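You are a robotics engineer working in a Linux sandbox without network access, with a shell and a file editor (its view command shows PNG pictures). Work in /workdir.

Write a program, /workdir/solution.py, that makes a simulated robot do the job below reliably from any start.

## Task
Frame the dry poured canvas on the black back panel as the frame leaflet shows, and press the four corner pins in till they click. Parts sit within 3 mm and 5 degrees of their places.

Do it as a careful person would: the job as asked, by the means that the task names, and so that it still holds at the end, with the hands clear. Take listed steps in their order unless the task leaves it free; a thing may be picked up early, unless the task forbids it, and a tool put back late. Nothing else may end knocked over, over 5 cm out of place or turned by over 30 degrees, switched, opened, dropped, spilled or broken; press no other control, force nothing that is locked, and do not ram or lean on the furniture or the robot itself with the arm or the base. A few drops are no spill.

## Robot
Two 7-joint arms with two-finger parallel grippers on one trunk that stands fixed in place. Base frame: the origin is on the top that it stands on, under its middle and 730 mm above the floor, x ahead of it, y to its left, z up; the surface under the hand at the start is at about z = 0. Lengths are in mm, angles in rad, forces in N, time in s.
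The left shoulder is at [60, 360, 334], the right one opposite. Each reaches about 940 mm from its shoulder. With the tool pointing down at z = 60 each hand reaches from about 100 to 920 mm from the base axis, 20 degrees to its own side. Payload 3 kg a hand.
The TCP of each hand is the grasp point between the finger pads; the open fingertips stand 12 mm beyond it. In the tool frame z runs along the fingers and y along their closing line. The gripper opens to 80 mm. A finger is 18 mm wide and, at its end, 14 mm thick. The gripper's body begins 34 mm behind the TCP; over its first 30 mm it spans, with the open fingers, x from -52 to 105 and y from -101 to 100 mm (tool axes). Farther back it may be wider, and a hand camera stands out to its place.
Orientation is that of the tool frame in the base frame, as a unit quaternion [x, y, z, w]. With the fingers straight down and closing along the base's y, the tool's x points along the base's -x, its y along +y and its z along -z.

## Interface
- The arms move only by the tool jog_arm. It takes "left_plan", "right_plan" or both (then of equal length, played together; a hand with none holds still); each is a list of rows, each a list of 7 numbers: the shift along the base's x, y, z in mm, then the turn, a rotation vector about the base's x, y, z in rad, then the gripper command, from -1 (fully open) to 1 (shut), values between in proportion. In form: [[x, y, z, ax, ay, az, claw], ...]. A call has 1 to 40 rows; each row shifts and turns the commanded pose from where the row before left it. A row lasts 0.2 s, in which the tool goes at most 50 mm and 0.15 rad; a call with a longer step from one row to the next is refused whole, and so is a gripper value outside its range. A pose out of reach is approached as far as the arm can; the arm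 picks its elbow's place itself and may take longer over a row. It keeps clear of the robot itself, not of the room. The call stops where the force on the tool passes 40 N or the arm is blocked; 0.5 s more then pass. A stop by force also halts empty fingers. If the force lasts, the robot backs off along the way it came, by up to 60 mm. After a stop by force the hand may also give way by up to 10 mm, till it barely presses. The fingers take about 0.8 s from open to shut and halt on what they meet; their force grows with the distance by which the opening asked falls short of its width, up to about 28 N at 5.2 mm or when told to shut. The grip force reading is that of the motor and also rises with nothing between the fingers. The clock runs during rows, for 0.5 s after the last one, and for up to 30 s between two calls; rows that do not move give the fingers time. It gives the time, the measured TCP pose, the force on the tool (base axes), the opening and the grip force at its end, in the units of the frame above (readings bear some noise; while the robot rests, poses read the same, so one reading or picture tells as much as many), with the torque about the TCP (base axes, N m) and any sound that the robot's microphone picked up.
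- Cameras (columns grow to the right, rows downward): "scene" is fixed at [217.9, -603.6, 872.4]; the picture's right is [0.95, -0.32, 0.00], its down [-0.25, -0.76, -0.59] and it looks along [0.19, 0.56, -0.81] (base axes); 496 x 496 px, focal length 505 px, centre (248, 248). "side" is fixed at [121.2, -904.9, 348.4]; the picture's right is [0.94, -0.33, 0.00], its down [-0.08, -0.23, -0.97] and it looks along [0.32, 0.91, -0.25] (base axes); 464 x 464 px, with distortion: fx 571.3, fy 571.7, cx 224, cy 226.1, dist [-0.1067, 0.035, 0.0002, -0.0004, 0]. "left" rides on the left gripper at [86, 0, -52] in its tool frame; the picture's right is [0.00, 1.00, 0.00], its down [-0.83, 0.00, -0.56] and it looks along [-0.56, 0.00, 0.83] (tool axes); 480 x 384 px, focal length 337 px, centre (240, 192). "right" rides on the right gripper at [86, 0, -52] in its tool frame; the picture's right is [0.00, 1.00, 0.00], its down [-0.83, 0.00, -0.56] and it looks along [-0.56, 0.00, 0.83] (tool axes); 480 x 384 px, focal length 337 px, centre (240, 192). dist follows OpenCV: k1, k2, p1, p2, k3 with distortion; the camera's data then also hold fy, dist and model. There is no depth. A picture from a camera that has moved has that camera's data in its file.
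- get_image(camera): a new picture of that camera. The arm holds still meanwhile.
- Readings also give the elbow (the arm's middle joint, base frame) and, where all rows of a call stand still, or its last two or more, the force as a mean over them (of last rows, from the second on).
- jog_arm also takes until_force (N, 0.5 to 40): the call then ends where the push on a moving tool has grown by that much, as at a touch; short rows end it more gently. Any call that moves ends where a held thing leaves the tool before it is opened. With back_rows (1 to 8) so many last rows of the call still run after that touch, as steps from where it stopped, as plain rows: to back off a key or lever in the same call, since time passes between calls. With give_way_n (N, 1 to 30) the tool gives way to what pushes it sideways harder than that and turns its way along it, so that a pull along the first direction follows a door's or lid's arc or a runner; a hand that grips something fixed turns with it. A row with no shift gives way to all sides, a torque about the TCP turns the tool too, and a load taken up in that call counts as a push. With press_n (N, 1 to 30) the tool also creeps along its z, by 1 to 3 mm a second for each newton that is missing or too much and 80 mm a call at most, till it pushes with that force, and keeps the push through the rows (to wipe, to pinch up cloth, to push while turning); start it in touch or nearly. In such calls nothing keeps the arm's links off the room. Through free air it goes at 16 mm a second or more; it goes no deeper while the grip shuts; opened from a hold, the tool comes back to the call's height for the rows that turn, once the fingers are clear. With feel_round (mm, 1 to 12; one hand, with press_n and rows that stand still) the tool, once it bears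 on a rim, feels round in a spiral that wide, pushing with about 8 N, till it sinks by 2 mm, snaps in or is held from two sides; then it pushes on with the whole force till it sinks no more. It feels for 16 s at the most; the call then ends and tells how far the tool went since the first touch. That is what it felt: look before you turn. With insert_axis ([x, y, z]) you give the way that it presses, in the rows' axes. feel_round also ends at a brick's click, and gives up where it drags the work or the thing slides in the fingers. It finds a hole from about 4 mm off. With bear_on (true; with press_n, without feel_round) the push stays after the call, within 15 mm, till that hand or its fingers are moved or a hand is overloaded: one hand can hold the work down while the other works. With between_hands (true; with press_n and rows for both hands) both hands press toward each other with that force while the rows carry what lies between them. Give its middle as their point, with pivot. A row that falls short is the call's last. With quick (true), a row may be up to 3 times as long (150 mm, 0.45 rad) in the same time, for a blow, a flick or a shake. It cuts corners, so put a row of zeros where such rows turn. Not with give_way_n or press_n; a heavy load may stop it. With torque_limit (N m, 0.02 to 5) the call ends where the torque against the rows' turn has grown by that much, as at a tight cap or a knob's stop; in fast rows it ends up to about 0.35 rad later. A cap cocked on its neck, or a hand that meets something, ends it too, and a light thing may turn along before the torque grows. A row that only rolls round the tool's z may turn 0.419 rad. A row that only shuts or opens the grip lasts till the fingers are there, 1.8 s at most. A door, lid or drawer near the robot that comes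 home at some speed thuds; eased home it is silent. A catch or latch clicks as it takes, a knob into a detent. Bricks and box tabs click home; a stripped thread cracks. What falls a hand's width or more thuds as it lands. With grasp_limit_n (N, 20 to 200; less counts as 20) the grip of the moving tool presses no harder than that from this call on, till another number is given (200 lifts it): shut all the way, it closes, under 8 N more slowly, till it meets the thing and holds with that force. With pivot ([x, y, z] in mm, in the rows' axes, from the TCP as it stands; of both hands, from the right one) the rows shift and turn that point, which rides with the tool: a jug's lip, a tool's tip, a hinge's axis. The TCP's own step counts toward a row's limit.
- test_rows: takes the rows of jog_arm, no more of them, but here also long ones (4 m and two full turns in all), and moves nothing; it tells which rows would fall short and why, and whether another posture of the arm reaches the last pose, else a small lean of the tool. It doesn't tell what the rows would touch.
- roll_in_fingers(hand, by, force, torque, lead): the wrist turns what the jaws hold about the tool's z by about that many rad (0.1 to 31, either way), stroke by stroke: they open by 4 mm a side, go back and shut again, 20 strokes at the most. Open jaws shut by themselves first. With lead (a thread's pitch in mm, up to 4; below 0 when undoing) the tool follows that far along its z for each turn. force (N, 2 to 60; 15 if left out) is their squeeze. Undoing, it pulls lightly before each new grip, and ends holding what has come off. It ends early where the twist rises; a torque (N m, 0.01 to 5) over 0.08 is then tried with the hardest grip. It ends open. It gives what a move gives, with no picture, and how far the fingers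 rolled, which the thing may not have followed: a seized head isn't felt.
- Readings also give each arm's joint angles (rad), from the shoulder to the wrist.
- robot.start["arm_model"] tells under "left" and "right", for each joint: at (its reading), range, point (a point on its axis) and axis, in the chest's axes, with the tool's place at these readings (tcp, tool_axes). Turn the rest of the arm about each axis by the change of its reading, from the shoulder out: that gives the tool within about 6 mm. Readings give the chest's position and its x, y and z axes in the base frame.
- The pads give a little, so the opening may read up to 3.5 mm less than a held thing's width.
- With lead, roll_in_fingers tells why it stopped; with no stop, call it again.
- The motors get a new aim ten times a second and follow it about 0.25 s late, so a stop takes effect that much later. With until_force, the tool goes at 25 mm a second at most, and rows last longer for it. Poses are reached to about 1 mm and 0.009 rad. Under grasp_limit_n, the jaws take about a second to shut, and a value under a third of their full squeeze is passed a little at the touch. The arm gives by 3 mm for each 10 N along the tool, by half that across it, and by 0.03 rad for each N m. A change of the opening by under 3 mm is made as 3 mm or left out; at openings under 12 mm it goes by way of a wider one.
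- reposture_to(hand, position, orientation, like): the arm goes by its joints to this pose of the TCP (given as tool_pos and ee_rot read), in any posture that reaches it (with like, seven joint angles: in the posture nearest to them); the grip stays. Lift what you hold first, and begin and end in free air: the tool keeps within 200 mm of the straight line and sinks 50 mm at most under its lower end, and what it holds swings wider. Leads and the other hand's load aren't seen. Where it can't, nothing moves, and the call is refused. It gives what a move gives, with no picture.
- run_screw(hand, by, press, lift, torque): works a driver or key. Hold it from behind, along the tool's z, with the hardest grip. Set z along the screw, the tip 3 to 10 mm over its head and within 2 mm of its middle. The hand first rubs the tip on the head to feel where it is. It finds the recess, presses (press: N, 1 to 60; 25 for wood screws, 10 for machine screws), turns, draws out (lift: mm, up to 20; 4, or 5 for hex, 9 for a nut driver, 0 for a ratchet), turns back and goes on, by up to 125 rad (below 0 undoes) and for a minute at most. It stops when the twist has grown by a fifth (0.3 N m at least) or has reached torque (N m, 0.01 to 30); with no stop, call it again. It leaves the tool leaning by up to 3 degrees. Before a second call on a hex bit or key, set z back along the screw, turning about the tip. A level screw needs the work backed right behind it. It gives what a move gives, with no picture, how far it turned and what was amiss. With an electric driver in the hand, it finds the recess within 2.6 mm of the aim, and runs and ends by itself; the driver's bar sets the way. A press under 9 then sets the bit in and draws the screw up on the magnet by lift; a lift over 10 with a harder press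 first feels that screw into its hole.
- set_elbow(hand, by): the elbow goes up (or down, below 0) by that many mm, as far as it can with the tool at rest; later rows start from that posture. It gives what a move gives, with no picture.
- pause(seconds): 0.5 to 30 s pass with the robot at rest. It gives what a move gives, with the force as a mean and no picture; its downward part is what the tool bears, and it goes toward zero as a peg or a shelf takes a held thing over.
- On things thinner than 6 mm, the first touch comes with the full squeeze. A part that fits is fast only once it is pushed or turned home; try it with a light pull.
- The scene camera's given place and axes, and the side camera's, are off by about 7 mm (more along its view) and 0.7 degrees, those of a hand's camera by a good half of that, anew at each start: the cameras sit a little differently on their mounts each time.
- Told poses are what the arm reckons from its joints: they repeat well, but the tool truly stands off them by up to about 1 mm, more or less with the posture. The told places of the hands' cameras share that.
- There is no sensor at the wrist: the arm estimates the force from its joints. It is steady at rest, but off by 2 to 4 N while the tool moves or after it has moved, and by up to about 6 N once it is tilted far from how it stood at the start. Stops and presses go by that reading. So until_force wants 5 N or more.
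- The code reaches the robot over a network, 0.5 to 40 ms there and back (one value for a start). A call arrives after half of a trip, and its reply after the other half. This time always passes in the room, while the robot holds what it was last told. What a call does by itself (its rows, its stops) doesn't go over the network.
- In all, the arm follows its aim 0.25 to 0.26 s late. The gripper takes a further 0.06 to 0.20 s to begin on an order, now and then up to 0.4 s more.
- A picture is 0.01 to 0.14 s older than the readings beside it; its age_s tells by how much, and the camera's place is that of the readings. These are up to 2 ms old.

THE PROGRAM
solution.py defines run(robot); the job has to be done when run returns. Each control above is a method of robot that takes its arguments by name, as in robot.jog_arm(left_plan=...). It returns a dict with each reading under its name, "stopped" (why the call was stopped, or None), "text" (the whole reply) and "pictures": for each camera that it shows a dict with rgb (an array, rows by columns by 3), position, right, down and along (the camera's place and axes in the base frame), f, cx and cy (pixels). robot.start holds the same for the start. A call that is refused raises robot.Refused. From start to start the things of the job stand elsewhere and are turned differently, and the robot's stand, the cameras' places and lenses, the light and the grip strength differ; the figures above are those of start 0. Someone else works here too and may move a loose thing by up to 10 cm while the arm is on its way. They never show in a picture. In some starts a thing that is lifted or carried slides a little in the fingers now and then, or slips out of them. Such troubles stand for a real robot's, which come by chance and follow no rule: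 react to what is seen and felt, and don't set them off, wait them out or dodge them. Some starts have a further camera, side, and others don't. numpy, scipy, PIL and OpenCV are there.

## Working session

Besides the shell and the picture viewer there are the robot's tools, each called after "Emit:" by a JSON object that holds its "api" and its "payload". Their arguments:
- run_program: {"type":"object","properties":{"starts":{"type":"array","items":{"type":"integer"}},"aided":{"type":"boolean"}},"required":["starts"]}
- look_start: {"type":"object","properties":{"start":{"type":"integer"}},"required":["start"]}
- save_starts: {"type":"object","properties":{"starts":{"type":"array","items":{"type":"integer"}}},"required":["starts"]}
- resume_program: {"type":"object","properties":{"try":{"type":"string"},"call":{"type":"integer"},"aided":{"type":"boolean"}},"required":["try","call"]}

Start 0 reads:
t: 0.0
left_tool_pos: [593.6, 120.8, 358.6]
left_ee_rot: [0.0, 1.0, 0.0, 0.0]
left_contact_force: [0.0, 0.0, 0.0]
left_torque: [0.0, 0.0, 0.0]
left_gripper_width: 79.9
left_gripper_force: 0.1
left_joint angles: [0.356, 0.093, 0.068, 1.883, -0.007, 1.166, 0.426]
left_elbow: [162.0, 316.0, 641.0]
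right_tool_pos: [474.0, -325.9, 351.4]
right_ee_rot: [0.001, 1.0, 0.0, -0.001]
right_contact_force: [0.0, 0.0, 0.0]
right_torque: [0.0, 0.0, 0.0]
right_gripper_width: 79.9
right_gripper_force: 0.1
right_joint angles: [-0.005, -0.419, 0.08, 2.45, 0.037, 1.11, 0.052]
right_elbow: [7.1, -353.1, 655.8]
chest position: [0.0, 0.0, 333.9]
chest axes: [[1.0, 0.0, 0.0], [0.0, 1.0, 0.0], [0.0, 0.0, 1.0]]
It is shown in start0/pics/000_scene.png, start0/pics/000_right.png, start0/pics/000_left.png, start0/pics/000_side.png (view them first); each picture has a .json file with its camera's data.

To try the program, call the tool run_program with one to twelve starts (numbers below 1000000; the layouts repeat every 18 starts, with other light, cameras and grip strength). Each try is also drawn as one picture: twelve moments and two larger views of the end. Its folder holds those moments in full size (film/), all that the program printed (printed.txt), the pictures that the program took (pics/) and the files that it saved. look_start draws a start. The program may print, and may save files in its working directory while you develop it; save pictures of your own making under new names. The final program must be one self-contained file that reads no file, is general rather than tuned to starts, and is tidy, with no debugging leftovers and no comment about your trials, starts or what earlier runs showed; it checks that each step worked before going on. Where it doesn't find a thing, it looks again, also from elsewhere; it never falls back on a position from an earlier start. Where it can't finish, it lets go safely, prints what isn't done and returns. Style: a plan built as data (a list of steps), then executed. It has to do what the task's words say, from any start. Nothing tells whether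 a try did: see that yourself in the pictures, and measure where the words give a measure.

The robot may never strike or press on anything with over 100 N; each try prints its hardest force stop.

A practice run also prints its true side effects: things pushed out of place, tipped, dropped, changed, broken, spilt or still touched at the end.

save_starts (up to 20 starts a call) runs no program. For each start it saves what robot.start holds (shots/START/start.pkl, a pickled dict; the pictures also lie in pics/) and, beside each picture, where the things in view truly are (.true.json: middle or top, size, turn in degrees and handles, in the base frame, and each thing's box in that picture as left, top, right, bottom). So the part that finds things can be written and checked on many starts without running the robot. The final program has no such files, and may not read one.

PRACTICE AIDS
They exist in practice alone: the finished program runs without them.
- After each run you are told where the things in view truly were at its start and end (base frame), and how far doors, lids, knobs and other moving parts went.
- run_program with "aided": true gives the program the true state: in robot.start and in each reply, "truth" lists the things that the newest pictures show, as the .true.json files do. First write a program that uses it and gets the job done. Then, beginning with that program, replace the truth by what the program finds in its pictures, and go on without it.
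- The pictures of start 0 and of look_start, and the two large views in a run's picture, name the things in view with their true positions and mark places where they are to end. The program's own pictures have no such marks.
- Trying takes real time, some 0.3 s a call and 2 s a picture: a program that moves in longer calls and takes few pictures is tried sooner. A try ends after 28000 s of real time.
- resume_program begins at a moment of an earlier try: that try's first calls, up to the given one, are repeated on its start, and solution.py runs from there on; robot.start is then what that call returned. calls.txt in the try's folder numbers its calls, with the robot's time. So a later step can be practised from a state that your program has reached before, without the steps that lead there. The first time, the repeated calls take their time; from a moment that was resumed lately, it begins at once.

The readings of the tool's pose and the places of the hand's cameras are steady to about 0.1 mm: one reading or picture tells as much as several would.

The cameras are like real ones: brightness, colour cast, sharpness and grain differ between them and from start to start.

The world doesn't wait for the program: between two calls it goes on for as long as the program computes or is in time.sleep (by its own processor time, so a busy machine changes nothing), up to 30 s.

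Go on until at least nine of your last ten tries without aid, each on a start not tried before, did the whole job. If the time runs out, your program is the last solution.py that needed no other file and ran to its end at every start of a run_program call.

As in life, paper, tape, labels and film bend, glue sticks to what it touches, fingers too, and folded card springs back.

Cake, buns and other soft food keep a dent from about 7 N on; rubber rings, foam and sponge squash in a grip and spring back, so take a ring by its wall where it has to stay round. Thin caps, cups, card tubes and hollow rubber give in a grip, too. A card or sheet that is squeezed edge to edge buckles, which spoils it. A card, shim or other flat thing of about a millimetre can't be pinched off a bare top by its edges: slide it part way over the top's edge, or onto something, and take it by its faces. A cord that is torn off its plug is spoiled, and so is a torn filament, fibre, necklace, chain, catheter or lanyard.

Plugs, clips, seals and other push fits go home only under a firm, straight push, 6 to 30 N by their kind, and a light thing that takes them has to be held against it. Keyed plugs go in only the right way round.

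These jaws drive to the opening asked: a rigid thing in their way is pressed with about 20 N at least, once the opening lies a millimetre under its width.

```bash
cd /workdir && ls -laR . | head -50 && for f in start0/pics/*.json; do echo $f; cat $f; echo; done
```

```text
.:
total 16
drwxr-xr-x  4 agent agent 4096 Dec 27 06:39 .
drwxr-xr-x 22 root  root  4096 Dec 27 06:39 ..
drwxr-xr-x  2 agent agent 4096 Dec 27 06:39 pics
drwxr-xr-x  3 agent agent 4096 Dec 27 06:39 start0

./pics:
total 8
drwxr-xr-x 2 agent agent 4096 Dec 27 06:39 .
drwxr-xr-x 4 agent agent 4096 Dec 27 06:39 ..

./start0:
total 12
drwxr-xr-x 3 agent agent 4096 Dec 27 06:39 .
drwxr-xr-x 4 agent agent 4096 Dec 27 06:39 ..
drwxr-xr-x 2 agent agent 4096 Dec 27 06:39 pics

./start0/pics:
total 1216
drwxr-xr-x 2 agent agent   4096 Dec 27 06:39 .
drwxr-xr-x 3 agent agent   4096 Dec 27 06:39 ..
-rw-r--r-- 1 agent agent    190 Jan  1  1970 000_left.json
-rw-r--r-- 1 agent agent 259249 Jan  1  1970 000_left.png
-rw-r--r-- 1 agent agent    187 Jan  1  1970 000_right.json
-rw-r--r-- 1 agent agent 207550 Jan  1  1970 000_right.png
-rw-r--r-- 1 agent agent    195 Jan  1  1970 000_scene.json
-rw-r--r-- 1 agent agent 395372 Jan  1  1970 000_scene.png
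-rw-r--r-- 1 agent agent    273 Jan  1  1970 000_side.json
-rw-r--r-- 1 agent agent 350592 Jan  1  1970 000_side.png
start0/pics/000_left.json
{"position": [507.6, 121.1, 410.3], "right": [0.0004, 1.0, 0.0006], "down": [0.8272, -0.0007, 0.562], "along": [0.562, 0.0002, -0.8272], "f": 336.8, "cx": 240.0, "cy": 192.0, "age_s": 0.045}
start0/pics/000_right.json
{"position": [387.4, -325.3, 403.5], "right": [0.001, 1.0, 0.0007], "down": [0.8278, -0.0012, 0.561], "along": [0.561, 0.0, -0.8278], "f": 336.8, "cx": 240.0, "cy": 192.0, "age_s": 0.039}
start0/pics/000_scene.json
{"position": [217.9, -603.6, 872.4], "right": [0.949, -0.3153, 0.0], "down": [-0.2541, -0.7648, -0.5921], "along": [0.1867, 0.5619, -0.8059], "f": 504.9, "cx": 248.0, "cy": 248.0, "age_s": 0.035}
start0/pics/000_side.json
{"position": [121.2, -904.9, 348.4], "right": [0.944, -0.3299, 0.0], "down": [-0.0819, -0.2344, -0.9687], "along": [0.3196, 0.9145, -0.2483], "f": 571.3, "cx": 224.0, "cy": 226.1, "fy": 571.7, "dist": [-0.1067, 0.035, 0.0002, -0.0004, 0], "model": "radial", "age_s": 0.096}
```

View /workdir/start0/pics/000_scene.png

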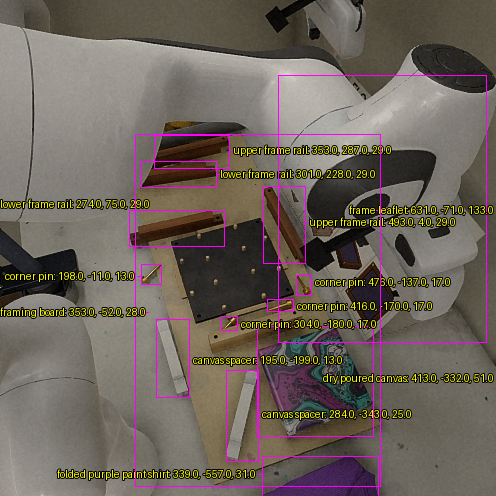

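View /workdir/start0/pics/000_right.png

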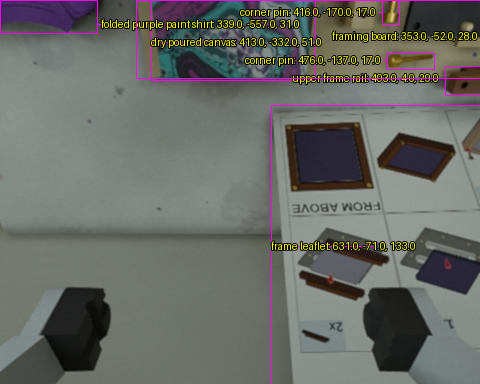

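View /workdir/start0/pics/000_left.png

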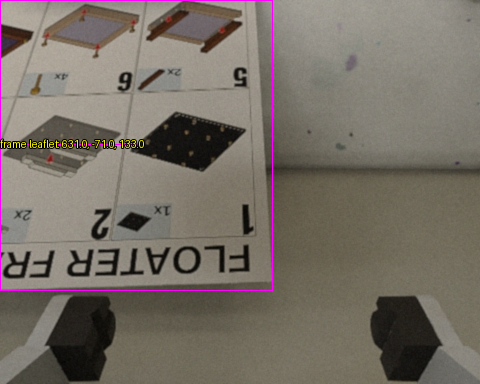

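View /workdir/start0/pics/000_side.png

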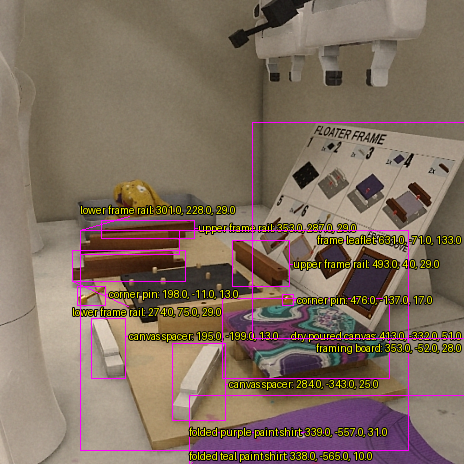

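Emit:
{"api": "save_starts", "payload": {"starts": [0,1,2,3,4,5,6,7,8,9,10,11,12,13,14,15,16,17]}}

```text
shots/0: start.pkl, pics/000_scene.true.json, pics/000_right.true.json, pics/000_left.true.json, pics/000_side.true.json
shots/1: start.pkl, pics/000_scene.true.json, pics/000_right.true.json, pics/000_left.true.json, pics/000_side.true.json
shots/2: start.pkl, pics/000_scene.true.json, pics/000_right.true.json, pics/000_left.true.json, pics/000_side.true.json
shots/3: start.pkl, pics/000_scene.true.json, pics/000_right.true.json, pics/000_left.true.json, pics/000_side.true.json
shots/4: start.pkl, pics/000_scene.true.json, pics/000_right.true.json, pics/000_left.true.json, pics/000_side.true.json
shots/5: start.pkl, pics/000_scene.true.json, pics/000_right.true.json, pics/000_left.true.json, pics/000_side.true.json
shots/6: start.pkl, pics/000_scene.true.json, pics/000_right.true.json, pics/000_left.true.json, pics/000_side.true.json
shots/7: start.pkl, pics/000_scene.true.json, pics/000_right.true.json, pics/000_left.true.json, pics/000_side.true.json
shots/8: start.pkl, pics/000_scene.true.json, pics/000_right.true.json, pics/000_left.true.json, pics/000_side.true.json
shots/9: start.pkl, pics/000_scene.true.json, pics/000_right.true.json, pics/000_left.true.json, pics/000_side.true.json
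shots/10: start.pkl, pics/000_scene.true.json, pics/000_right.true.json, pics/000_left.true.json, pics/000_side.true.json
shots/11: start.pkl, pics/000_scene.true.json, pics/000_right.true.json, pics/000_left.true.json, pics/000_side.true.json
shots/12: start.pkl, pics/000_scene.true.json, pics/000_right.true.json, pics/000_left.true.json, pics/000_side.true.json
shots/13: start.pkl, pics/000_scene.true.json, pics/000_right.true.json, pics/000_left.true.json, pics/000_side.true.json
shots/14: start.pkl, pics/000_scene.true.json, pics/000_right.true.json, pics/000_left.true.json, pics/000_side.true.json
shots/15: start.pkl, pics/000_scene.true.json, pics/000_right.true.json, pics/000_left.true.json, pics/000_side.true.json
shots/16: start.pkl, pics/000_scene.true.json, pics/000_right.true.json, pics/000_left.true.json, pics/000_side.true.json
shots/17: start.pkl, pics/000_scene.true.json, pics/000_right.true.json, pics/000_left.true.json, pics/000_side.true.json
```

```bash
cd /workdir && ls -R shots | head -40; cat shots/0/pics/*scene*.true.json; nproc; free -g; python3 -c "import cv2, scipy, numpy, sys; print(cv2.__version__, scipy.__version__, numpy.__version__, sys.version)"; pip list 2>/dev/null
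```

```text
shots:
0
1
10
11
12
13
14
15
16
17
2
3
4
5
6
7
8
9

shots/0:
pics
start.pkl

shots/0/pics:
000_left.json
000_left.png
000_left.true.json
000_right.json
000_right.png
000_right.true.json
000_scene.json
000_scene.png
000_scene.true.json
000_side.json
000_side.png
000_side.true.json

shots/1:
pics
{"time_s": 0.0, "things": [{"name": "canvas spacer", "centre": [195.0, -199.0, 13.0], "size": [148.0, 20.0, 25.0], "yaw": 92.0, "tilt": 0, "foot_top_z": [0.0, 25.0], "box": [156, 319, 189, 397]}, {"name": "canvas spacer", "centre": [284.0, -343.0, 25.0], "size": [148.0, 20.0, 25.0], "yaw": 58.0, "tilt": 0, "foot_top_z": [12.0, 37.0], "box": [226, 370, 258, 461]}, {"name": "dry poured canvas", "centre": [413.0, -332.0, 51.0], "size": [150.0, 150.0, 17.0], "yaw": -90.0, "tilt": 0, "foot_top_z": [42.0, 59.0], "box": [257, 326, 373, 436]}, {"name": "lower frame rail", "centre": [274.0, 75.0, 29.0], "size": [200.0, 20.0, 34.0], "yaw": -3.0, "tilt": 0, "foot_top_z": [12.0, 46.0], "box": [129, 210, 224, 246]}, {"name": "upper frame rail", "centre": [493.0, 4.0, 29.0], "size": [200.0, 20.0, 34.0], "yaw": -88.0, "tilt": 0, "foot_top_z": [12.0, 46.0], "box": [263, 186, 305, 263]}, {"name": "lower frame rail", "centre": [301.0, 228.0, 29.0], "size": [200.0, 20.0, 34.0], "yaw": -8.0, "tilt": 0, "foot_top_z": [12.0, 46.0], "box": [141, 161, 216, 187]}, {"name": "upper frame rail", "centre": [353.0, 287.0, 29.0], "size": [200.0, 20.0, 34.0], "yaw": 0.0, "tilt": 0, "foot_top_z": [12.0, 46.0], "box": [154, 135, 229, 168]}, {"name": "corner pin", "centre": [416.0, -170.0, 17.0], "size": [15.0, 15.0, 49.0], "yaw": 110.0, "tilt": 83, "foot_top_z": [6.0, 29.0], "box": [267, 299, 293, 311]}, {"name": "corner pin", "centre": [476.0, -137.0, 17.0], "size": [15.0, 15.0, 49.0], "yaw": 29.0, "tilt":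 83, "foot_top_z": [6.0, 29.0], "box": [296, 275, 311, 295]}, {"name": "corner pin", "centre": [198.0, -11.0, 13.0], "size": [15.0, 15.0, 49.0], "yaw": -163.0, "tilt": 103, "foot_top_z": [-1.0, 26.0], "box": [141, 264, 161, 284]}, {"name": "corner pin", "centre": [304.0, -180.0, 17.0], "size": [15.0, 15.0, 49.0], "yaw": 139.0, "tilt": 83, "foot_top_z": [6.0, 29.0], "box": [221, 316, 237, 330]}, {"name": "frame leaflet", "centre": [631.0, -71.0, 133.0], "size": [420.0, 193.0, 265.0], "yaw": -88.0, "tilt": 0, "foot_top_z": [0.0, 265.0], "box": [278, 75, 486, 342]}, {"name": "folded purple paint shirt", "centre": [339.0, -557.0, 31.0], "size": [189.0, 229.0, 21.0], "yaw": -89.0, "tilt": 0, "foot_top_z": [21.0, 42.0], "box": [262, 456, 378, 496]}, {"name": "folded teal paint shirt", "centre": [338.0, -565.0, 10.0], "size": [189.0, 229.0, 21.0], "yaw": -91.0, "tilt": 0, "foot_top_z": [-2.0, 22.0]}, {"name": "framing board", "centre": [353.0, -52.0, 28.0], "size": [760.0, 290.0, 55.0], "yaw": -90.0, "tilt": 0, "foot_top_z": [0.0, 55.0], "box": [135, 134, 380, 486]}]}2
               total        used        free      shared  buff/cache   available
Mem:               3           0           3           0           0           3
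Swap:              0           0           0
4.12.0 1.16.1 2.3.5 3.13.15 (main, Aug  5 2026, 12:25:43) [GCC 15.3.0]
```

```bash
cd /workdir && cat > /tmp/a.py <<'E'
import pickle, json, glob
import numpy as np
s=pickle.load(open('shots/0/start.pkl','rb'))
for k,v in s.items():
    if k=='pictures':
        for c,p in v.items(): print(c,{kk:(vv if kk!='rgb' else vv.shape) for kk,vv in p.items()})
    else: print(k,repr(v))
for i in range(18):
    d={}
    for f in glob.glob(f'shots/{i}/pics/*.true.json'):
        for t in json.load(open(f))['things']:
            d[(t['name'],tuple(t['centre']))]=t
    print('---',i, sorted(x.split('_')[-1] for x in glob.glob(f'shots/{i}/pics/*.png')))
    for k in sorted(d):
        t=d[k]; print('  ',t['name'],t['centre'],t['size'],t['yaw'],t['tilt'],t['foot_top_z'],{a:b for a,b in t.items() if a not in ('name','centre','size','yaw','tilt','foot_top_z','box')} or '')
E
python3 /tmp/a.py
```

```text
stopped None
text 't: 0.0\nleft_tool_pos: [593.6, 120.8, 358.6]\nleft_ee_rot: [0.0, 1.0, 0.0, 0.0]\nleft_contact_force: [0.0, 0.0, 0.0]\nleft_torque: [0.0, 0.0, 0.0]\nleft_gripper_width: 79.9\nleft_gripper_force: 0.1\nleft_joint angles: [0.356, 0.093, 0.068, 1.883, -0.007, 1.166, 0.426]\nleft_elbow: [162.0, 316.0, 641.0]\nright_tool_pos: [474.0, -325.9, 351.4]\nright_ee_rot: [0.001, 1.0, 0.0, -0.001]\nright_contact_force: [0.0, 0.0, 0.0]\nright_torque: [0.0, 0.0, 0.0]\nright_gripper_width: 79.9\nright_gripper_force: 0.1\nright_joint angles: [-0.005, -0.419, 0.08, 2.45, 0.037, 1.11, 0.052]\nright_elbow: [7.1, -353.1, 655.8]\nchest position: [0.0, 0.0, 333.9]\nchest axes: [[1.0, 0.0, 0.0], [0.0, 1.0, 0.0], [0.0, 0.0, 1.0]]'
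t 0.0
left_tool_pos [593.6, 120.8, 358.6]
left_ee_rot [0.0, 1.0, 0.0, 0.0]
left_contact_force [0.0, 0.0, 0.0]
left_torque [0.0, 0.0, 0.0]
left_gripper_width 79.9
left_gripper_force 0.1
left_joint angles [0.356, 0.093, 0.068, 1.883, -0.007, 1.166, 0.426]
left_elbow [162.0, 316.0, 641.0]
right_tool_pos [474.0, -325.9, 351.4]
right_ee_rot [0.001, 1.0, 0.0, -0.001]
right_contact_force [0.0, 0.0, 0.0]
right_torque [0.0, 0.0, 0.0]
right_gripper_width 79.9
right_gripper_force 0.1
right_joint angles [-0.005, -0.419, 0.08, 2.45, 0.037, 1.11, 0.052]
right_elbow [7.1, -353.1, 655.8]
chest position [0.0, 0.0, 333.9]
chest axes [[1.0, 0.0, 0.0], [0.0, 1.0, 0.0], [0.0, 0.0, 1.0]]
scene {'position': array([ 217.9, -603.6,  872.4]), 'right': array([ 0.949 , -0.3153,  0.    ]), 'down': array([-0.2541, -0.7648, -0.5921]), 'along': array([ 0.1867,  0.5619, -0.8059]), 'f': 504.9, 'cx': 248.0, 'cy': 248.0, 'age_s': 0.035, 'rgb': (496, 496, 3)}
right {'position': array([ 387.4, -325.3,  403.5]), 'right': array([1.e-03, 1.e+00, 7.e-04]), 'down': array([ 0.8278, -0.0012,  0.561 ]), 'along': array([ 0.561 ,  0.    , -0.8278]), 'f': 336.8, 'cx': 240.0, 'cy': 192.0, 'age_s': 0.039, 'rgb': (384, 480, 3)}
left {'position': array([507.6, 121.1, 410.3]), 'right': array([4.e-04, 1.e+00, 6.e-04]), 'down': array([ 8.272e-01, -7.000e-04,  5.620e-01]), 'along': array([ 5.620e-01,  2.000e-04, -8.272e-01]), 'f': 336.8, 'cx': 240.0, 'cy': 192.0, 'age_s': 0.045, 'rgb': (384, 480, 3)}
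side {'position': array([ 121.2, -904.9,  348.4]), 'right': array([ 0.944 , -0.3299,  0.    ]), 'down': array([-0.0819, -0.2344, -0.9687]), 'along': array([ 0.3196,  0.9145, -0.2483]), 'f': 571.3, 'cx': 224.0, 'cy': 226.1, 'fy': 571.7, 'dist': array([-0.1067,  0.035 ,  0.0002, -0.0004,  0.    ]), 'model': 'radial', 'age_s': 0.096, 'rgb': (464, 464, 3)}
arm_model {'left': {'at': [0.3564, 0.09285, 0.06754, 1.88304, -0.00646, 1.16588, 0.42569], 'range': [[-2.86234, 2.86234], [-1.72788, 1.72788], [-2.86234, 2.86234], [0.10472, 3.03687], [-2.86234, 2.86234], [-0.57596, 3.12414], [-3.64774, 2.07694]], 'point': [[60.0, 360.0, 0.0], [60.0, 360.0, 0.0], [87.5, 349.8, 314.7], [162.3, 316.0, 307.0], [513.5, 157.1, 231.6], [513.5, 157.1, 231.6], [593.6, 120.7, 124.5]], 'axis': [[0.0, 0.0, -1.0], [0.3489, 0.9371, 0.0], [-0.087, 0.0324, -0.9957], [0.4111, 0.9116, -0.0063], [-0.8368, 0.3801, 0.394], [0.4134, 0.9106, -0.0003], [0.0003, 0.0002, 1.0]], 'slides': [False, False, False, False, False, False, False], 'tcp': [593.6, 120.7, 24.5], 'tool_axes': [[-1.0, 0.0005, 0.0003], [0.0005, 1.0, -0.0002], [-0.0003, -0.0002, -1.0]]}, 'right': {'at': [-0.00576, -0.41923, 0.08063, 2.45131, 0.03683, 1.11038, 0.05253], 'range': [[-2.86234, 2.86234], [-1.72788, 1.72788], [-2.86234, 2.86234], [0.10472, 3.03687], [-2.86234, 2.86234], [-0.57596, 3.12414], [-3.64774, 2.07694]], 'point': [[60.0, -360.0, 0.0], [60.0, -360.0, 0.0], [-68.6, -359.3, 288.7], [6.5, -353.1, 322.1], [386.3, -330.4, 224.7], [386.3, -330.4, 224.7], [474.0, -325.9, 117.5]], 'axis': [[0.0, 0.0, 1.0], [0.0057, 1.0, 0.0], [-0.407, 0.0023, 0.9134], [-0.0678, 0.9972, -0.0328], [0.8939, 0.0462, -0.446], [-0.0514, 0.9987, 0.0003], [-0.0018, 0.0002, -1.0]], 'slides': [False, False, False, False, False, False, False], 'tcp': [473.9, -325.9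, 17.5], 'tool_axes': [[-1.0, 0.0011, 0.0018], [0.0011, 1.0, 0.0002], [-0.0018, 0.0002, -1.0]]}}
--- 0 ['left.png', 'right.png', 'scene.png', 'side.png']
   canvas spacer [195.0, -199.0, 13.0] [148.0, 20.0, 25.0] 92.0 0 [0.0, 25.0] 
   canvas spacer [284.0, -343.0, 25.0] [148.0, 20.0, 25.0] 58.0 0 [12.0, 37.0] 
   corner pin [198.0, -11.0, 13.0] [15.0, 15.0, 49.0] -163.0 103 [-1.0, 26.0] 
   corner pin [304.0, -180.0, 17.0] [15.0, 15.0, 49.0] 139.0 83 [6.0, 29.0] 
   corner pin [416.0, -170.0, 17.0] [15.0, 15.0, 49.0] 110.0 83 [6.0, 29.0] 
   corner pin [476.0, -137.0, 17.0] [15.0, 15.0, 49.0] 29.0 83 [6.0, 29.0] 
   dry poured canvas [413.0, -332.0, 51.0] [150.0, 150.0, 17.0] -90.0 0 [42.0, 59.0] 
   folded purple paint shirt [339.0, -557.0, 31.0] [189.0, 229.0, 21.0] -89.0 0 [21.0, 42.0] 
   folded teal paint shirt [338.0, -565.0, 10.0] [189.0, 229.0, 21.0] -91.0 0 [-2.0, 22.0] 
   frame leaflet [631.0, -71.0, 133.0] [420.0, 193.0, 265.0] -88.0 0 [0.0, 265.0] 
   framing board [353.0, -52.0, 28.0] [760.0, 290.0, 55.0] -90.0 0 [0.0, 55.0] 
   lower frame rail [274.0, 75.0, 29.0] [200.0, 20.0, 34.0] -3.0 0 [12.0, 46.0] 
   lower frame rail [301.0, 228.0, 29.0] [200.0, 20.0, 34.0] -8.0 0 [12.0, 46.0] 
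   upper frame rail [353.0, 287.0, 29.0] [200.0, 20.0, 34.0] 0.0 0 [12.0, 46.0] 
   upper frame rail [493.0, 4.0, 29.0] [200.0, 20.0, 34.0] -88.0 0 [12.0, 46.0] 
--- 1 ['left.png', 'right.png', 'scene.png', 'side.png']
   back panel [353.0, -52.0, 21.0] [200.0, 200.0, 18.0] -90.0 0 [12.0, 30.0] 
   canvas spacer [198.0, -288.0, 23.0] [148.0, 20.0, 25.0] 34.0 9 [0.0, 46.0] 
   canvas spacer [293.0, -332.0, 25.0] [148.0, 20.0, 25.0] -90.0 0 [12.0, 37.0] 
   corner pin [181.0, -426.0, 6.0] [15.0, 15.0, 49.0] 65.0 83 [-7.0, 19.0] 
   corner pin [195.0, -38.0, 12.0] [15.0, 15.0, 49.0] 177.0 65 [-5.0, 29.0] 
   corner pin [477.0, -188.0, 17.0] [15.0, 15.0, 49.0] 60.0 83 [6.0, 29.0] 
   dry poured canvas [413.0, -332.0, 51.0] [150.0, 150.0, 17.0] -90.0 0 [42.0, 59.0] 
   folded purple paint shirt [339.0, -557.0, 31.0] [189.0, 229.0, 21.0] -89.0 0 [21.0, 42.0] 
   folded teal paint shirt [338.0, -565.0, 10.0] [189.0, 229.0, 21.0] -91.0 0 [-2.0, 22.0] 
   frame leaflet [645.0, -95.0, 133.0] [420.0, 193.0, 265.0] -92.0 0 [0.0, 265.0] 
   framing board [353.0, -52.0, 28.0] [760.0, 290.0, 55.0] -90.0 0 [0.0, 55.0] 
   lower frame rail [419.0, 104.0, 29.0] [200.0, 20.0, 34.0] -15.0 0 [12.0, 46.0] 
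   lower frame rail [421.0, 249.0, 29.0] [200.0, 20.0, 34.0] 3.0 0 [12.0, 46.0] 
   upper frame rail [353.0, 171.0, 29.0] [200.0, 20.0, 34.0] 0.0 0 [12.0, 46.0] 
   upper frame rail [353.0, 287.0, 29.0] [200.0, 20.0, 34.0] 0.0 0 [12.0, 46.0] 
--- 2 ['left.png', 'right.png', 'scene.png', 'side.png']
   back panel [303.0, 98.0, 21.0] [200.0, 200.0, 18.0] -90.0 0 [12.0, 30.0] 
   canvas spacer [141.0, -98.0, 21.0] [148.0, 20.0, 25.0] -112.0 13 [0.0, 42.0] 
   canvas spacer [294.0, -271.0, 25.0] [148.0, 20.0, 25.0] 1.0 0 [12.0, 37.0] 
   corner pin [151.0, -244.0, 13.0] [15.0, 15.0, 49.0] -172.0 105 [0.0, 27.0] 
   corner pin [444.0, 74.0, 18.0] [15.0, 15.0, 49.0] 29.0 119 [-2.0, 37.0] 
   corner pin [445.0, 45.0, 16.0] [15.0, 15.0, 49.0] 20.0 77 [2.0, 29.0] 
   corner pin [456.0, 0.0, 13.0] [15.0, 15.0, 49.0] 25.0 103 [-1.0, 26.0] 
   dry poured canvas [363.0, -182.0, 51.0] [150.0, 150.0, 17.0] -90.0 0 [42.0, 59.0] 
   folded purple paint shirt [289.0, -407.0, 31.0] [189.0, 229.0, 21.0] -89.0 0 [21.0, 42.0] 
   frame leaflet [597.0, 98.0, 133.0] [420.0, 193.0, 265.0] -90.0 0 [0.0, 265.0] 
   framing board [303.0, 98.0, 28.0] [760.0, 290.0, 55.0] -90.0 0 [0.0, 55.0] 
   lower frame rail [261.0, 281.0, 29.0] [200.0, 20.0, 34.0] 180.0 0 [12.0, 46.0] 
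   lower frame rail [303.0, 379.0, 29.0] [200.0, 20.0, 34.0] 0.0 0 [12.0, 46.0] 
   upper frame rail [303.0, 321.0, 29.0] [200.0, 20.0, 34.0] 0.0 0 [12.0, 46.0] 
   upper frame rail [366.0, 441.0, 29.0] [200.0, 20.0, 34.0] 12.0 0 [12.0, 46.0] 
--- 3 ['left.png', 'right.png', 'scene.png', 'side.png']
   back panel [353.0, -52.0, 21.0] [200.0, 200.0, 18.0] -90.0 0 [12.0, 30.0] 
   canvas spacer [218.0, -262.0, 25.0] [148.0, 20.0, 25.0] 101.0 0 [12.0, 37.0] 
   canvas spacer [293.0, -332.0, 25.0] [148.0, 20.0, 25.0] -90.0 0 [12.0, 37.0] 
   corner pin [211.0, -152.0, 17.0] [15.0, 15.0, 49.0] 155.0 116 [-1.0, 34.0] 
   corner pin [373.0, -185.0, 17.0] [15.0, 15.0, 49.0] -82.0 83 [6.0, 29.0] 
   corner pin [399.0, -233.0, 17.0] [15.0, 15.0, 49.0] -70.0 83 [6.0, 29.0] 
   corner pin [536.0, -170.0, 5.0] [15.0, 15.0, 49.0] 171.0 83 [-6.0, 17.0] 
   dry poured canvas [413.0, -332.0, 51.0] [150.0, 150.0, 17.0] -90.0 0 [42.0, 59.0] 
   folded purple paint shirt [339.0, -557.0, 31.0] [189.0, 229.0, 21.0] -89.0 0 [21.0, 42.0] 
   folded teal paint shirt [338.0, -565.0, 10.0] [189.0, 229.0, 21.0] -91.0 0 [-2.0, 22.0] 
   frame leaflet [643.0, 26.0, 133.0] [420.0, 193.0, 265.0] -90.0 0 [0.0, 265.0] 
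   framing board [353.0, -52.0, 28.0] [760.0, 290.0, 55.0] -90.0 0 [0.0, 55.0] 
   lower frame rail [353.0, 113.0, 29.0] [200.0, 20.0, 34.0] 0.0 0 [12.0, 46.0] 
   lower frame rail [353.0, 229.0, 29.0] [200.0, 20.0, 34.0] 0.0 0 [12.0, 46.0] 
   upper frame rail [285.0, 303.0, 29.0] [200.0, 20.0, 34.0] 168.0 0 [12.0, 46.0] 
   upper frame rail [492.0, -23.0, 29.0] [200.0, 20.0, 34.0] 86.0 0 [12.0, 46.0] 
--- 4 ['left.png', 'right.png', 'scene.png', 'side.png']
   back panel [353.0, -52.0, 21.0] [200.0, 200.0, 18.0] -90.0 0 [12.0, 30.0] 
   canvas spacer [194.0, -296.0, 21.0] [148.0, 20.0, 25.0] -71.0 15 [0.0, 42.0] 
   canvas spacer [293.0, -332.0, 25.0] [148.0, 20.0, 25.0] -90.0 0 [12.0, 37.0] 
   corner pin [233.0, -180.0, 17.0] [15.0, 15.0, 49.0] 160.0 83 [6.0, 29.0] 
   corner pin [353.0, 84.0, 17.0] [15.0, 15.0, 49.0] 6.0 83 [6.0, 29.0] 
   corner pin [358.0, -175.0, 21.0] [15.0, 15.0, 49.0] -139.0 93 [12.0, 30.0] 
   corner pin [535.0, -84.0, 5.0] [15.0, 15.0, 49.0] -164.0 83 [-6.0, 17.0] 
   dry poured canvas [413.0, -332.0, 51.0] [150.0, 150.0, 17.0] -90.0 0 [42.0, 59.0] 
   folded purple paint shirt [339.0, -557.0, 31.0] [189.0, 229.0, 21.0] -89.0 0 [21.0, 42.0] 
   folded teal paint shirt [338.0, -565.0, 10.0] [189.0, 229.0, 21.0] -91.0 0 [-2.0, 22.0] 
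   frame leaflet [645.0, -55.0, 133.0] [420.0, 193.0, 265.0] -89.0 0 [0.0, 265.0] 
   framing board [353.0, -52.0, 28.0] [760.0, 290.0, 55.0] -90.0 0 [0.0, 55.0] 
   lower frame rail [191.0, -58.0, 26.0] [200.0, 20.0, 34.0] 69.0 12 [0.0, 52.0] 
   lower frame rail [353.0, 229.0, 29.0] [200.0, 20.0, 34.0] 0.0 0 [12.0, 46.0] 
   upper frame rail [311.0, 135.0, 29.0] [200.0, 20.0, 34.0] 0.0 0 [12.0, 46.0] 
   upper frame rail [353.0, 287.0, 29.0] [200.0, 20.0, 34.0] 0.0 0 [12.0, 46.0] 
--- 5 ['left.png', 'right.png', 'scene.png', 'side.png']
   back panel [353.0, -52.0, 21.0] [200.0, 200.0, 18.0] -90.0 0 [12.0, 30.0] 
   canvas spacer [271.0, -185.0, 25.0] [148.0, 20.0, 25.0] 179.0 0 [12.0, 37.0] 
   canvas spacer [293.0, -332.0, 25.0] [148.0, 20.0, 25.0] -90.0 0 [12.0, 37.0] 
   corner pin [185.0, -353.0, 5.0] [15.0, 15.0, 49.0] 163.0 83 [-8.0, 19.0] 
   corner pin [209.0, 20.0, 15.0] [15.0, 15.0, 49.0] 154.0 76 [0.0, 31.0] 
   corner pin [232.0, -215.0, 17.0] [15.0, 15.0, 49.0] 85.0 83 [6.0, 29.0] 
   corner pin [478.0, -17.0, 21.0] [15.0, 15.0, 49.0] 41.0 93 [12.0, 30.0] 
   dry poured canvas [413.0, -332.0, 51.0] [150.0, 150.0, 17.0] -90.0 0 [42.0, 59.0] 
   folded purple paint shirt [339.0, -557.0, 31.0] [189.0, 229.0, 21.0] -89.0 0 [21.0, 42.0] 
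   folded teal paint shirt [338.0, -565.0, 10.0] [189.0, 229.0, 21.0] -91.0 0 [-2.0, 22.0] 
   frame leaflet [630.0, -40.0, 133.0] [420.0, 193.0, 265.0] -88.0 0 [0.0, 265.0] 
   framing board [353.0, -52.0, 28.0] [760.0, 290.0, 55.0] -90.0 0 [0.0, 55.0] 
   lower frame rail [238.0, 136.0, 29.0] [200.0, 20.0, 34.0] 169.0 0 [12.0, 46.0] 
   lower frame rail [392.0, 226.0, 29.0] [200.0, 20.0, 34.0] -3.0 0 [12.0, 46.0] 
   upper frame rail [258.0, 74.0, 29.0] [200.0, 20.0, 34.0] 179.0 0 [12.0, 46.0] 
   upper frame rail [303.0, 287.0, 29.0] [200.0, 20.0, 34.0] -6.0 0 [12.0, 46.0] 
--- 6 ['left.png', 'right.png', 'scene.png', 'side.png']
   canvas spacer [172.0, -308.0, 25.0] [148.0, 20.0, 25.0] 93.0 0 [12.0, 37.0] 
   canvas spacer [292.0, -374.0, 25.0] [148.0, 20.0, 25.0] -4.0 0 [12.0, 37.0] 
   corner pin [179.0, -165.0, 17.0] [15.0, 15.0, 49.0] 120.0 83 [6.0, 29.0] 
   corner pin [237.0, -181.0, 17.0] [15.0, 15.0, 49.0] 65.0 83 [6.0, 29.0] 
   corner pin [346.0, 135.0, 17.0] [15.0, 15.0, 49.0] 110.0 83 [6.0, 29.0] 
   corner pin [415.0, -169.0, 17.0] [15.0, 15.0, 49.0] -27.0 83 [6.0, 29.0] 
   dry poured canvas [363.0, -282.0, 51.0] [150.0, 150.0, 17.0] -90.0 0 [42.0, 59.0] 
   folded purple paint shirt [289.0, -507.0, 31.0] [189.0, 229.0, 21.0] -89.0 0 [21.0, 42.0] 
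   folded teal paint shirt [288.0, -515.0, 10.0] [189.0, 229.0, 21.0] -91.0 0 [-2.0, 22.0] 
   frame leaflet [573.0, 20.0, 133.0] [420.0, 193.0, 265.0] -92.0 0 [0.0, 265.0] 
   lower frame rail [303.0, 163.0, 29.0] [200.0, 20.0, 34.0] 0.0 0 [12.0, 46.0] 
   lower frame rail [303.0, 279.0, 29.0] [200.0, 20.0, 34.0] 0.0 0 [12.0, 46.0] 
   upper frame rail [303.0, 221.0, 29.0] [200.0, 20.0, 34.0] 0.0 0 [12.0, 46.0] 
   upper frame rail [352.0, 332.0, 29.0] [200.0, 20.0, 34.0] 6.0 0 [12.0, 46.0] 
--- 7 ['left.png', 'right.png', 'scene.png', 'side.png']
   back panel [303.0, 48.0, 21.0] [200.0, 200.0, 18.0] -90.0 0 [12.0, 30.0] 
   canvas spacer [188.0, -232.0, 25.0] [148.0, 20.0, 25.0] -90.0 0 [12.0, 37.0] 
   canvas spacer [243.0, -232.0, 25.0] [148.0, 20.0, 25.0] -90.0 0 [12.0, 37.0] 
   corner pin [147.0, -227.0, 12.0] [15.0, 15.0, 49.0] -152.0 102 [-1.0, 25.0] 
   corner pin [157.0, 10.0, 15.0] [15.0, 15.0, 49.0] 154.0 74 [-2.0, 32.0] 
   corner pin [181.0, -87.0, 17.0] [15.0, 15.0, 49.0] 148.0 83 [6.0, 29.0] 
   corner pin [455.0, -58.0, 12.0] [15.0, 15.0, 49.0] 40.0 65 [-6.0, 31.0] 
   dry poured canvas [363.0, -232.0, 51.0] [150.0, 150.0, 17.0] -90.0 0 [42.0, 59.0] 
   frame leaflet [595.0, 41.0, 133.0] [420.0, 193.0, 265.0] -90.0 0 [0.0, 265.0] 
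   lower frame rail [303.0, 329.0, 29.0] [200.0, 20.0, 34.0] 0.0 0 [12.0, 46.0] 
   lower frame rail [364.0, 181.0, 29.0] [200.0, 20.0, 34.0] -177.0 0 [12.0, 46.0] 
   upper frame rail [303.0, 387.0, 29.0] [200.0, 20.0, 34.0] 0.0 0 [12.0, 46.0] 
   upper frame rail [342.0, 274.0, 29.0] [200.0, 20.0, 34.0] 174.0 0 [12.0, 46.0] Traceback (most recent call last):
  File "/tmp/a.py", line 15, in <module>
    t=d[k]; print('  ',t['name'],t['centre'],t['size'],t['yaw'],t['tilt'],t['foot_top_z'],{a:b for a,b in t.items() if a not in ('name','centre','size','yaw','tilt','foot_top_z','box')} or '')
                                             ~^^^^^^^^
KeyError: 'size'
```

```bash
cd /workdir && cat > /tmp/a.py <<'E'
import pickle, json, glob
import numpy as np
for i in range(7,18):
    d={}
    for f in glob.glob(f'shots/{i}/pics/*.true.json'):
        for t in json.load(open(f))['things']:
            d[(t['name'],tuple(t.get('centre',[])))]=t
    s=pickle.load(open(f'shots/{i}/start.pkl','rb'))
    print('---',i, len(glob.glob(f'shots/{i}/pics/*.png')), s['left_tool_pos'], s['right_tool_pos'], s['chest position'], s['pictures']['scene']['position'])
    for k in sorted(d):
        t=d[k]
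        if 'shirt' in t['name']: continue
        if 'size' not in t: print('   ',t); continue
        print('  ',t['name'],[int(v) for v in t['centre']],t['yaw'],t['tilt'],t['foot_top_z'],{a:b for a,b in t.items() if a not in ('name','centre','size','yaw','tilt','foot_top_z','box')} or '')
E
python3 /tmp/a.py
```

```text
--- 7 4 [452.6, 283.3, 352.8] [643.9, -226.0, 280.1] [-0.1, 0.1, 333.9] [ 467.8 -620.3  771.4]
   back panel [303, 48, 21] -90.0 0 [12.0, 30.0] 
   canvas spacer [188, -232, 25] -90.0 0 [12.0, 37.0] 
   canvas spacer [243, -232, 25] -90.0 0 [12.0, 37.0] 
   corner pin [147, -227, 12] -152.0 102 [-1.0, 25.0] 
   corner pin [157, 10, 15] 154.0 74 [-2.0, 32.0] 
   corner pin [181, -87, 17] 148.0 83 [6.0, 29.0] 
   corner pin [455, -58, 12] 40.0 65 [-6.0, 31.0] 
   dry poured canvas [363, -232, 51] -90.0 0 [42.0, 59.0] 
   frame leaflet [595, 41, 133] -90.0 0 [0.0, 265.0] 
   lower frame rail [303, 329, 29] 0.0 0 [12.0, 46.0] 
   lower frame rail [364, 181, 29] -177.0 0 [12.0, 46.0] 
   upper frame rail [303, 387, 29] 0.0 0 [12.0, 46.0] 
   upper frame rail [342, 274, 29] 174.0 0 [12.0, 46.0] 
--- 8 4 [472.2, 346.5, 318.8] [523.0, -163.7, 310.7] [-0.1, 0.0, 333.9] [ 369.8 -923.3  949.8]
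   back panel [353, 48, 21] -90.0 0 [12.0, 30.0] 
   canvas spacer [177, -216, 10] 96.0 90 [0.0, 20.0] 
   canvas spacer [238, -232, 25] -90.0 0 [12.0, 37.0] 
   corner pin [157, -124, 5] -136.0 83 [-6.0, 17.0] 
   corner pin [196, -27, 12] 150.0 101 [-1.0, 24.0] 
   corner pin [203, 177, 13] -39.0 106 [-2.0, 28.0] 
   corner pin [234, 29, 17] -21.0 83 [6.0, 29.0] 
   dry poured canvas [413, -232, 51] -90.0 0 [42.0, 59.0] 
   frame leaflet [637, 8, 133] -90.0 0 [0.0, 265.0] 
   framing board [353, 48, 28] -90.0 0 [0.0, 55.0] 
   laundry tray [378, 568, 25] 0.0 0 [0.0, 50.0] 
   lower frame rail [353, 213, 29] 0.0 0 [12.0, 46.0] 
   lower frame rail [421, 322, 29] 3.0 0 [12.0, 46.0] 
   upper frame rail [332, 387, 29] -4.0 0 [12.0, 46.0] 
   upper frame rail [353, 271, 29] 0.0 0 [12.0, 46.0] 
--- 9 4 [529.7, 273.9, 347.9] [607.8, -229.4, 264.0] [0.1, -0.1, 334.0] [ 453.5 -694.1  664. ]
   back panel [353, 48, 21] -90.0 0 [12.0, 30.0] 
   canvas spacer [225, -72, 25] 89.0 0 [12.0, 37.0] 
   canvas spacer [258, -243, 25] 30.0 0 [12.0, 37.0] 
   corner pin [216, -307, 17] 101.0 80 [3.0, 30.0] 
   corner pin [220, 148, 17] -99.0 82 [4.0, 30.0] 
   corner pin [375, -338, 12] -93.0 65 [-7.0, 31.0] 
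   corner pin [474, -98, 17] 80.0 83 [6.0, 29.0] 
   dry poured canvas [413, -232, 51] -90.0 0 [42.0, 59.0] 
   frame leaflet [638, 135, 133] -91.0 0 [0.0, 265.0] 
   framing board [353, 48, 28] -90.0 0 [0.0, 55.0] 
   lower frame rail [353, 329, 29] 0.0 0 [12.0, 46.0] 
   lower frame rail [399, 218, 29] -2.0 0 [12.0, 46.0] 
   upper frame rail [353, 271, 29] 0.0 0 [12.0, 46.0] 
   upper frame rail [353, 387, 29] 0.0 0 [12.0, 46.0] 
--- 10 4 [463.9, 285.1, 319.6] [638.8, -202.4, 277.6] [-0.2, -0.0, 334.1] [ 344.9 -702.1  699. ]
   back panel [303, 98, 21] -90.0 0 [12.0, 30.0] 
   canvas spacer [164, -152, 25] 65.0 0 [12.0, 37.0] 
   canvas spacer [243, -182, 25] -90.0 0 [12.0, 37.0] 
   corner pin [182, -276, 16] -9.0 79 [3.0, 30.0] 
   corner pin [290, -37, 17] -57.0 83 [6.0, 29.0] 
   corner pin [446, 155, 17] 45.0 116 [-3.0, 37.0] 
   corner pin [463, 176, 5] -16.0 83 [-8.0, 19.0] 
   dry poured canvas [363, -182, 51] -90.0 0 [42.0, 59.0] 
   frame leaflet [592, 105, 133] -93.0 0 [0.0, 265.0] 
   framing board [303, 98, 28] -90.0 0 [0.0, 55.0] 
   lower frame rail [303, 263, 29] 0.0 0 [12.0, 46.0] 
   lower frame rail [303, 379, 29] 0.0 0 [12.0, 46.0] 
   upper frame rail [303, 321, 29] 0.0 0 [12.0, 46.0] 
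   upper frame rail [303, 437, 29] 0.0 0 [12.0, 46.0] 
--- 11 4 [635.1, 137.3, 319.0] [536.7, -331.7, 310.9] [-0.1, -0.0, 334.0] [ 306.1 -769.1  648.6]
   canvas spacer [188, -282, 25] -90.0 0 [12.0, 37.0] 
   canvas spacer [243, -282, 25] -90.0 0 [12.0, 37.0] 
   corner pin [140, -242, 5] 173.0 83 [-6.0, 17.0] 
   corner pin [231, -120, 17] 47.0 83 [6.0, 29.0] 
   corner pin [378, -160, 40] -90.0 0 [15.0, 64.0] 
   corner pin [446, 10, 16] 30.0 113 [-1.0, 33.0] 
   dry poured canvas [363, -282, 51] -90.0 0 [42.0, 59.0] 
   frame leaflet [592, -27, 133] -90.0 0 [0.0, 265.0] 
   lower frame rail [303, 163, 29] 0.0 0 [12.0, 46.0] 
   lower frame rail [303, 279, 29] 0.0 0 [12.0, 46.0] 
   upper frame rail [303, 221, 29] 0.0 0 [12.0, 46.0] 
   upper frame rail [303, 337, 29] 0.0 0 [12.0, 46.0] 
--- 12 4 [494.6, 390.4, 320.6] [514.2, -113.5, 358.2] [-0.0, 0.0, 334.0] [  73.2 -606.3  720. ]
   back panel [353, 98, 21] -90.0 0 [12.0, 30.0] 
   canvas spacer [192, -160, 21] 73.0 15 [0.0, 41.0] 
   canvas spacer [525, -186, 10] 87.0 90 [0.0, 20.0] 
   corner pin [276, -279, 17] -104.0 116 [-1.0, 35.0] 
   corner pin [511, 37, 12] 28.0 65 [-5.0, 29.0] 
   dry poured canvas [413, -182, 51] -90.0 0 [42.0, 59.0] 
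   frame leaflet [650, 74, 133] -91.0 0 [0.0, 265.0] 
   framing board [353, 98, 28] -90.0 0 [0.0, 55.0] 
   laundry tray [378, 618, 25] 0.0 0 [0.0, 50.0] 
   lower frame rail [298, 254, 29] 17.0 0 [12.0, 46.0] 
   lower frame rail [353, 379, 29] 0.0 0 [12.0, 46.0] 
   upper frame rail [290, 448, 29] -169.0 0 [12.0, 46.0] 
   upper frame rail [353, 321, 29] 0.0 0 [12.0, 46.0] 
--- 13 4 [580.0, 243.5, 304.4] [560.4, -282.0, 359.1] [-0.1, -0.1, 334.1] [ 263.5 -758.5  645.9]
   back panel [353, -2, 21] -90.0 0 [12.0, 30.0] 
   canvas spacer [212, -299, 25] -92.0 0 [12.0, 37.0] 
   canvas spacer [293, -282, 25] -90.0 0 [12.0, 37.0] 
   corner pin [201, 74, 13] -152.0 104 [0.0, 26.0] 
   corner pin [266, 127, 17] -68.0 83 [6.0, 29.0] 
   corner pin [447, -123, 17] -39.0 83 [6.0, 29.0] 
   corner pin [511, 14, 5] -44.0 83 [-6.0, 17.0] 
   dry poured canvas [413, -282, 51] -90.0 0 [42.0, 59.0] 
   frame leaflet [643, 26, 133] -91.0 0 [0.0, 265.0] 
   laundry tray [378, 518, 25] 0.0 0 [0.0, 50.0] 
   lower frame rail [353, 163, 29] 0.0 0 [12.0, 46.0] 
   lower frame rail [353, 279, 29] 0.0 0 [12.0, 46.0] 
   upper frame rail [318, 375, 29] -1.0 0 [12.0, 46.0] 
   upper frame rail [353, 221, 29] 0.0 0 [12.0, 46.0] 
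--- 14 4 [534.5, 274.1, 273.7] [541.8, -135.4, 295.8] [0.0, -0.1, 333.9] [ 132.6 -763.   442.3]
   back panel [353, 48, 21] -90.0 0 [12.0, 30.0] 
   canvas spacer [238, -232, 25] -90.0 0 [12.0, 37.0] 
   canvas spacer [293, -232, 25] -90.0 0 [12.0, 37.0] 
   corner pin [498, 35, 15] 53.0 111 [-3.0, 34.0] 
   corner pin [504, 83, 12] 0.0 65 [-7.0, 31.0] 
   dry poured canvas [413, -232, 51] -90.0 0 [42.0, 59.0] 
   frame leaflet [651, 20, 133] -90.0 0 [0.0, 265.0] 
   framing board [353, 48, 28] -90.0 0 [0.0, 55.0] 
   laundry tray [378, 568, 25] 0.0 0 [0.0, 50.0] 
   lower frame rail [353, 213, 29] 0.0 0 [12.0, 46.0] 
   lower frame rail [353, 329, 29] 0.0 0 [12.0, 46.0] 
   upper frame rail [335, 393, 29] -170.0 0 [12.0, 46.0] 
   upper frame rail [353, 271, 29] 0.0 0 [12.0, 46.0] 
--- 15 4 [636.6, 149.9, 250.1] [467.1, -387.4, 323.7] [0.1, -0.0, 334.2] [  76.6 -772.6  665.3]
   back panel [353, -52, 21] -90.0 0 [12.0, 30.0] 
   canvas spacer [238, -332, 25] -90.0 0 [12.0, 37.0] 
   canvas spacer [293, -332, 25] -90.0 0 [12.0, 37.0] 
   corner pin [170, -319, 5] -17.0 83 [-6.0, 17.0] 
   corner pin [223, -172, 17] 148.0 83 [6.0, 29.0] 
   corner pin [273, -438, 12] -88.0 65 [-7.0, 31.0] 
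   corner pin [489, -87, 17] -26.0 83 [6.0, 29.0] 
   dry poured canvas [413, -332, 51] -90.0 0 [42.0, 59.0] 
   frame leaflet [611, -137, 133] -90.0 0 [0.0, 265.0] 
   framing board [353, -52, 28] -90.0 0 [0.0, 55.0] 
   lower frame rail [353, 229, 29] 0.0 0 [12.0, 46.0] 
   lower frame rail [373, 122, 29] -1.0 0 [12.0, 46.0] 
   upper frame rail [353, 171, 29] 0.0 0 [12.0, 46.0] 
   upper frame rail [353, 287, 29] 0.0 0 [12.0, 46.0] 
--- 16 4 [516.6, 208.2, 320.1] [616.4, -259.6, 276.9] [-0.0, -0.2, 333.8] [ 231.9 -662.6  769.7]
   back panel [353, 48, 21] -90.0 0 [12.0, 30.0] 
   canvas spacer [218, -217, 25] 88.0 0 [12.0, 37.0] 
   canvas spacer [293, -232, 25] -90.0 0 [12.0, 37.0] 
   corner pin [229, 121, 17] 94.0 83 [6.0, 29.0] 
   corner pin [287, -337, 12] -92.0 65 [-7.0, 32.0] 
   corner pin [496, -129, 17] 18.0 83 [6.0, 29.0] 
   corner pin [509, 13, 12] -27.0 65 [-5.0, 29.0] 
   dry poured canvas [413, -232, 51] -90.0 0 [42.0, 59.0] 
   frame leaflet [647, 48, 133] -90.0 0 [0.0, 265.0] 
   framing board [353, 48, 28] -90.0 0 [0.0, 55.0] 
   lower frame rail [336, 183, 29] -3.0 0 [12.0, 46.0] 
   lower frame rail [353, 329, 29] 0.0 0 [12.0, 46.0] 
   upper frame rail [375, 279, 29] 175.0 0 [12.0, 46.0] 
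   upper frame rail [443, 413, 29] -175.0 0 [12.0, 46.0] 
--- 17 4 [613.9, 51.7, 300.9] [427.9, -350.9, 283.3] [0.1, -0.0, 334.0] [  133.  -1024.7   894.5]
   back panel [303, -52, 21] -90.0 0 [12.0, 30.0] 
   canvas spacer [188, -332, 25] -90.0 0 [12.0, 37.0] 
   canvas spacer [242, -340, 25] 77.0 0 [12.0, 37.0] 
   corner pin [161, -47, 16] 173.0 77 [3.0, 29.0] 
   corner pin [176, -107, 17] -103.0 83 [6.0, 29.0] 
   corner pin [196, -186, 17] 169.0 83 [6.0, 29.0] 
   corner pin [297, -190, 17] -109.0 83 [6.0, 29.0] 
   dry poured canvas [363, -332, 51] -90.0 0 [42.0, 59.0] 
   frame leaflet [586, -25, 133] -89.0 0 [0.0, 265.0] 
   framing board [303, -52, 28] -90.0 0 [0.0, 55.0] 
   lower frame rail [263, 216, 29] -4.0 0 [12.0, 46.0] 
   lower frame rail [364, 86, 29] 179.0 0 [12.0, 46.0] 
   upper frame rail [234, 135, 29] -4.0 0 [12.0, 46.0] 
   upper frame rail [355, 293, 29] -175.0 0 [12.0, 46.0] 
```

```bash
cd /workdir && mkdir -p v && cat > /tmp/b.py <<'E'
from PIL import Image
ims=[Image.open(f'shots/{i}/pics/000_scene.png') for i in range(18)]
print([im.size for im in ims])
for k in range(2):
    W=Image.new('RGB',(3*520,3*520))
    for j in range(9):
        W.paste(ims[k*9+j].resize((520,520)),((j%3)*520,(j//3)*520))
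    W.save(f'v/scenes{k}.png')
E
python3 /tmp/b.py
```

```text
[(496, 496), (496, 496), (496, 496), (496, 496), (496, 496), (496, 496), (496, 496), (496, 496), (496, 496), (496, 496), (496, 496), (496, 496), (496, 496), (496, 496), (496, 496), (496, 496), (496, 496), (496, 496)]
```

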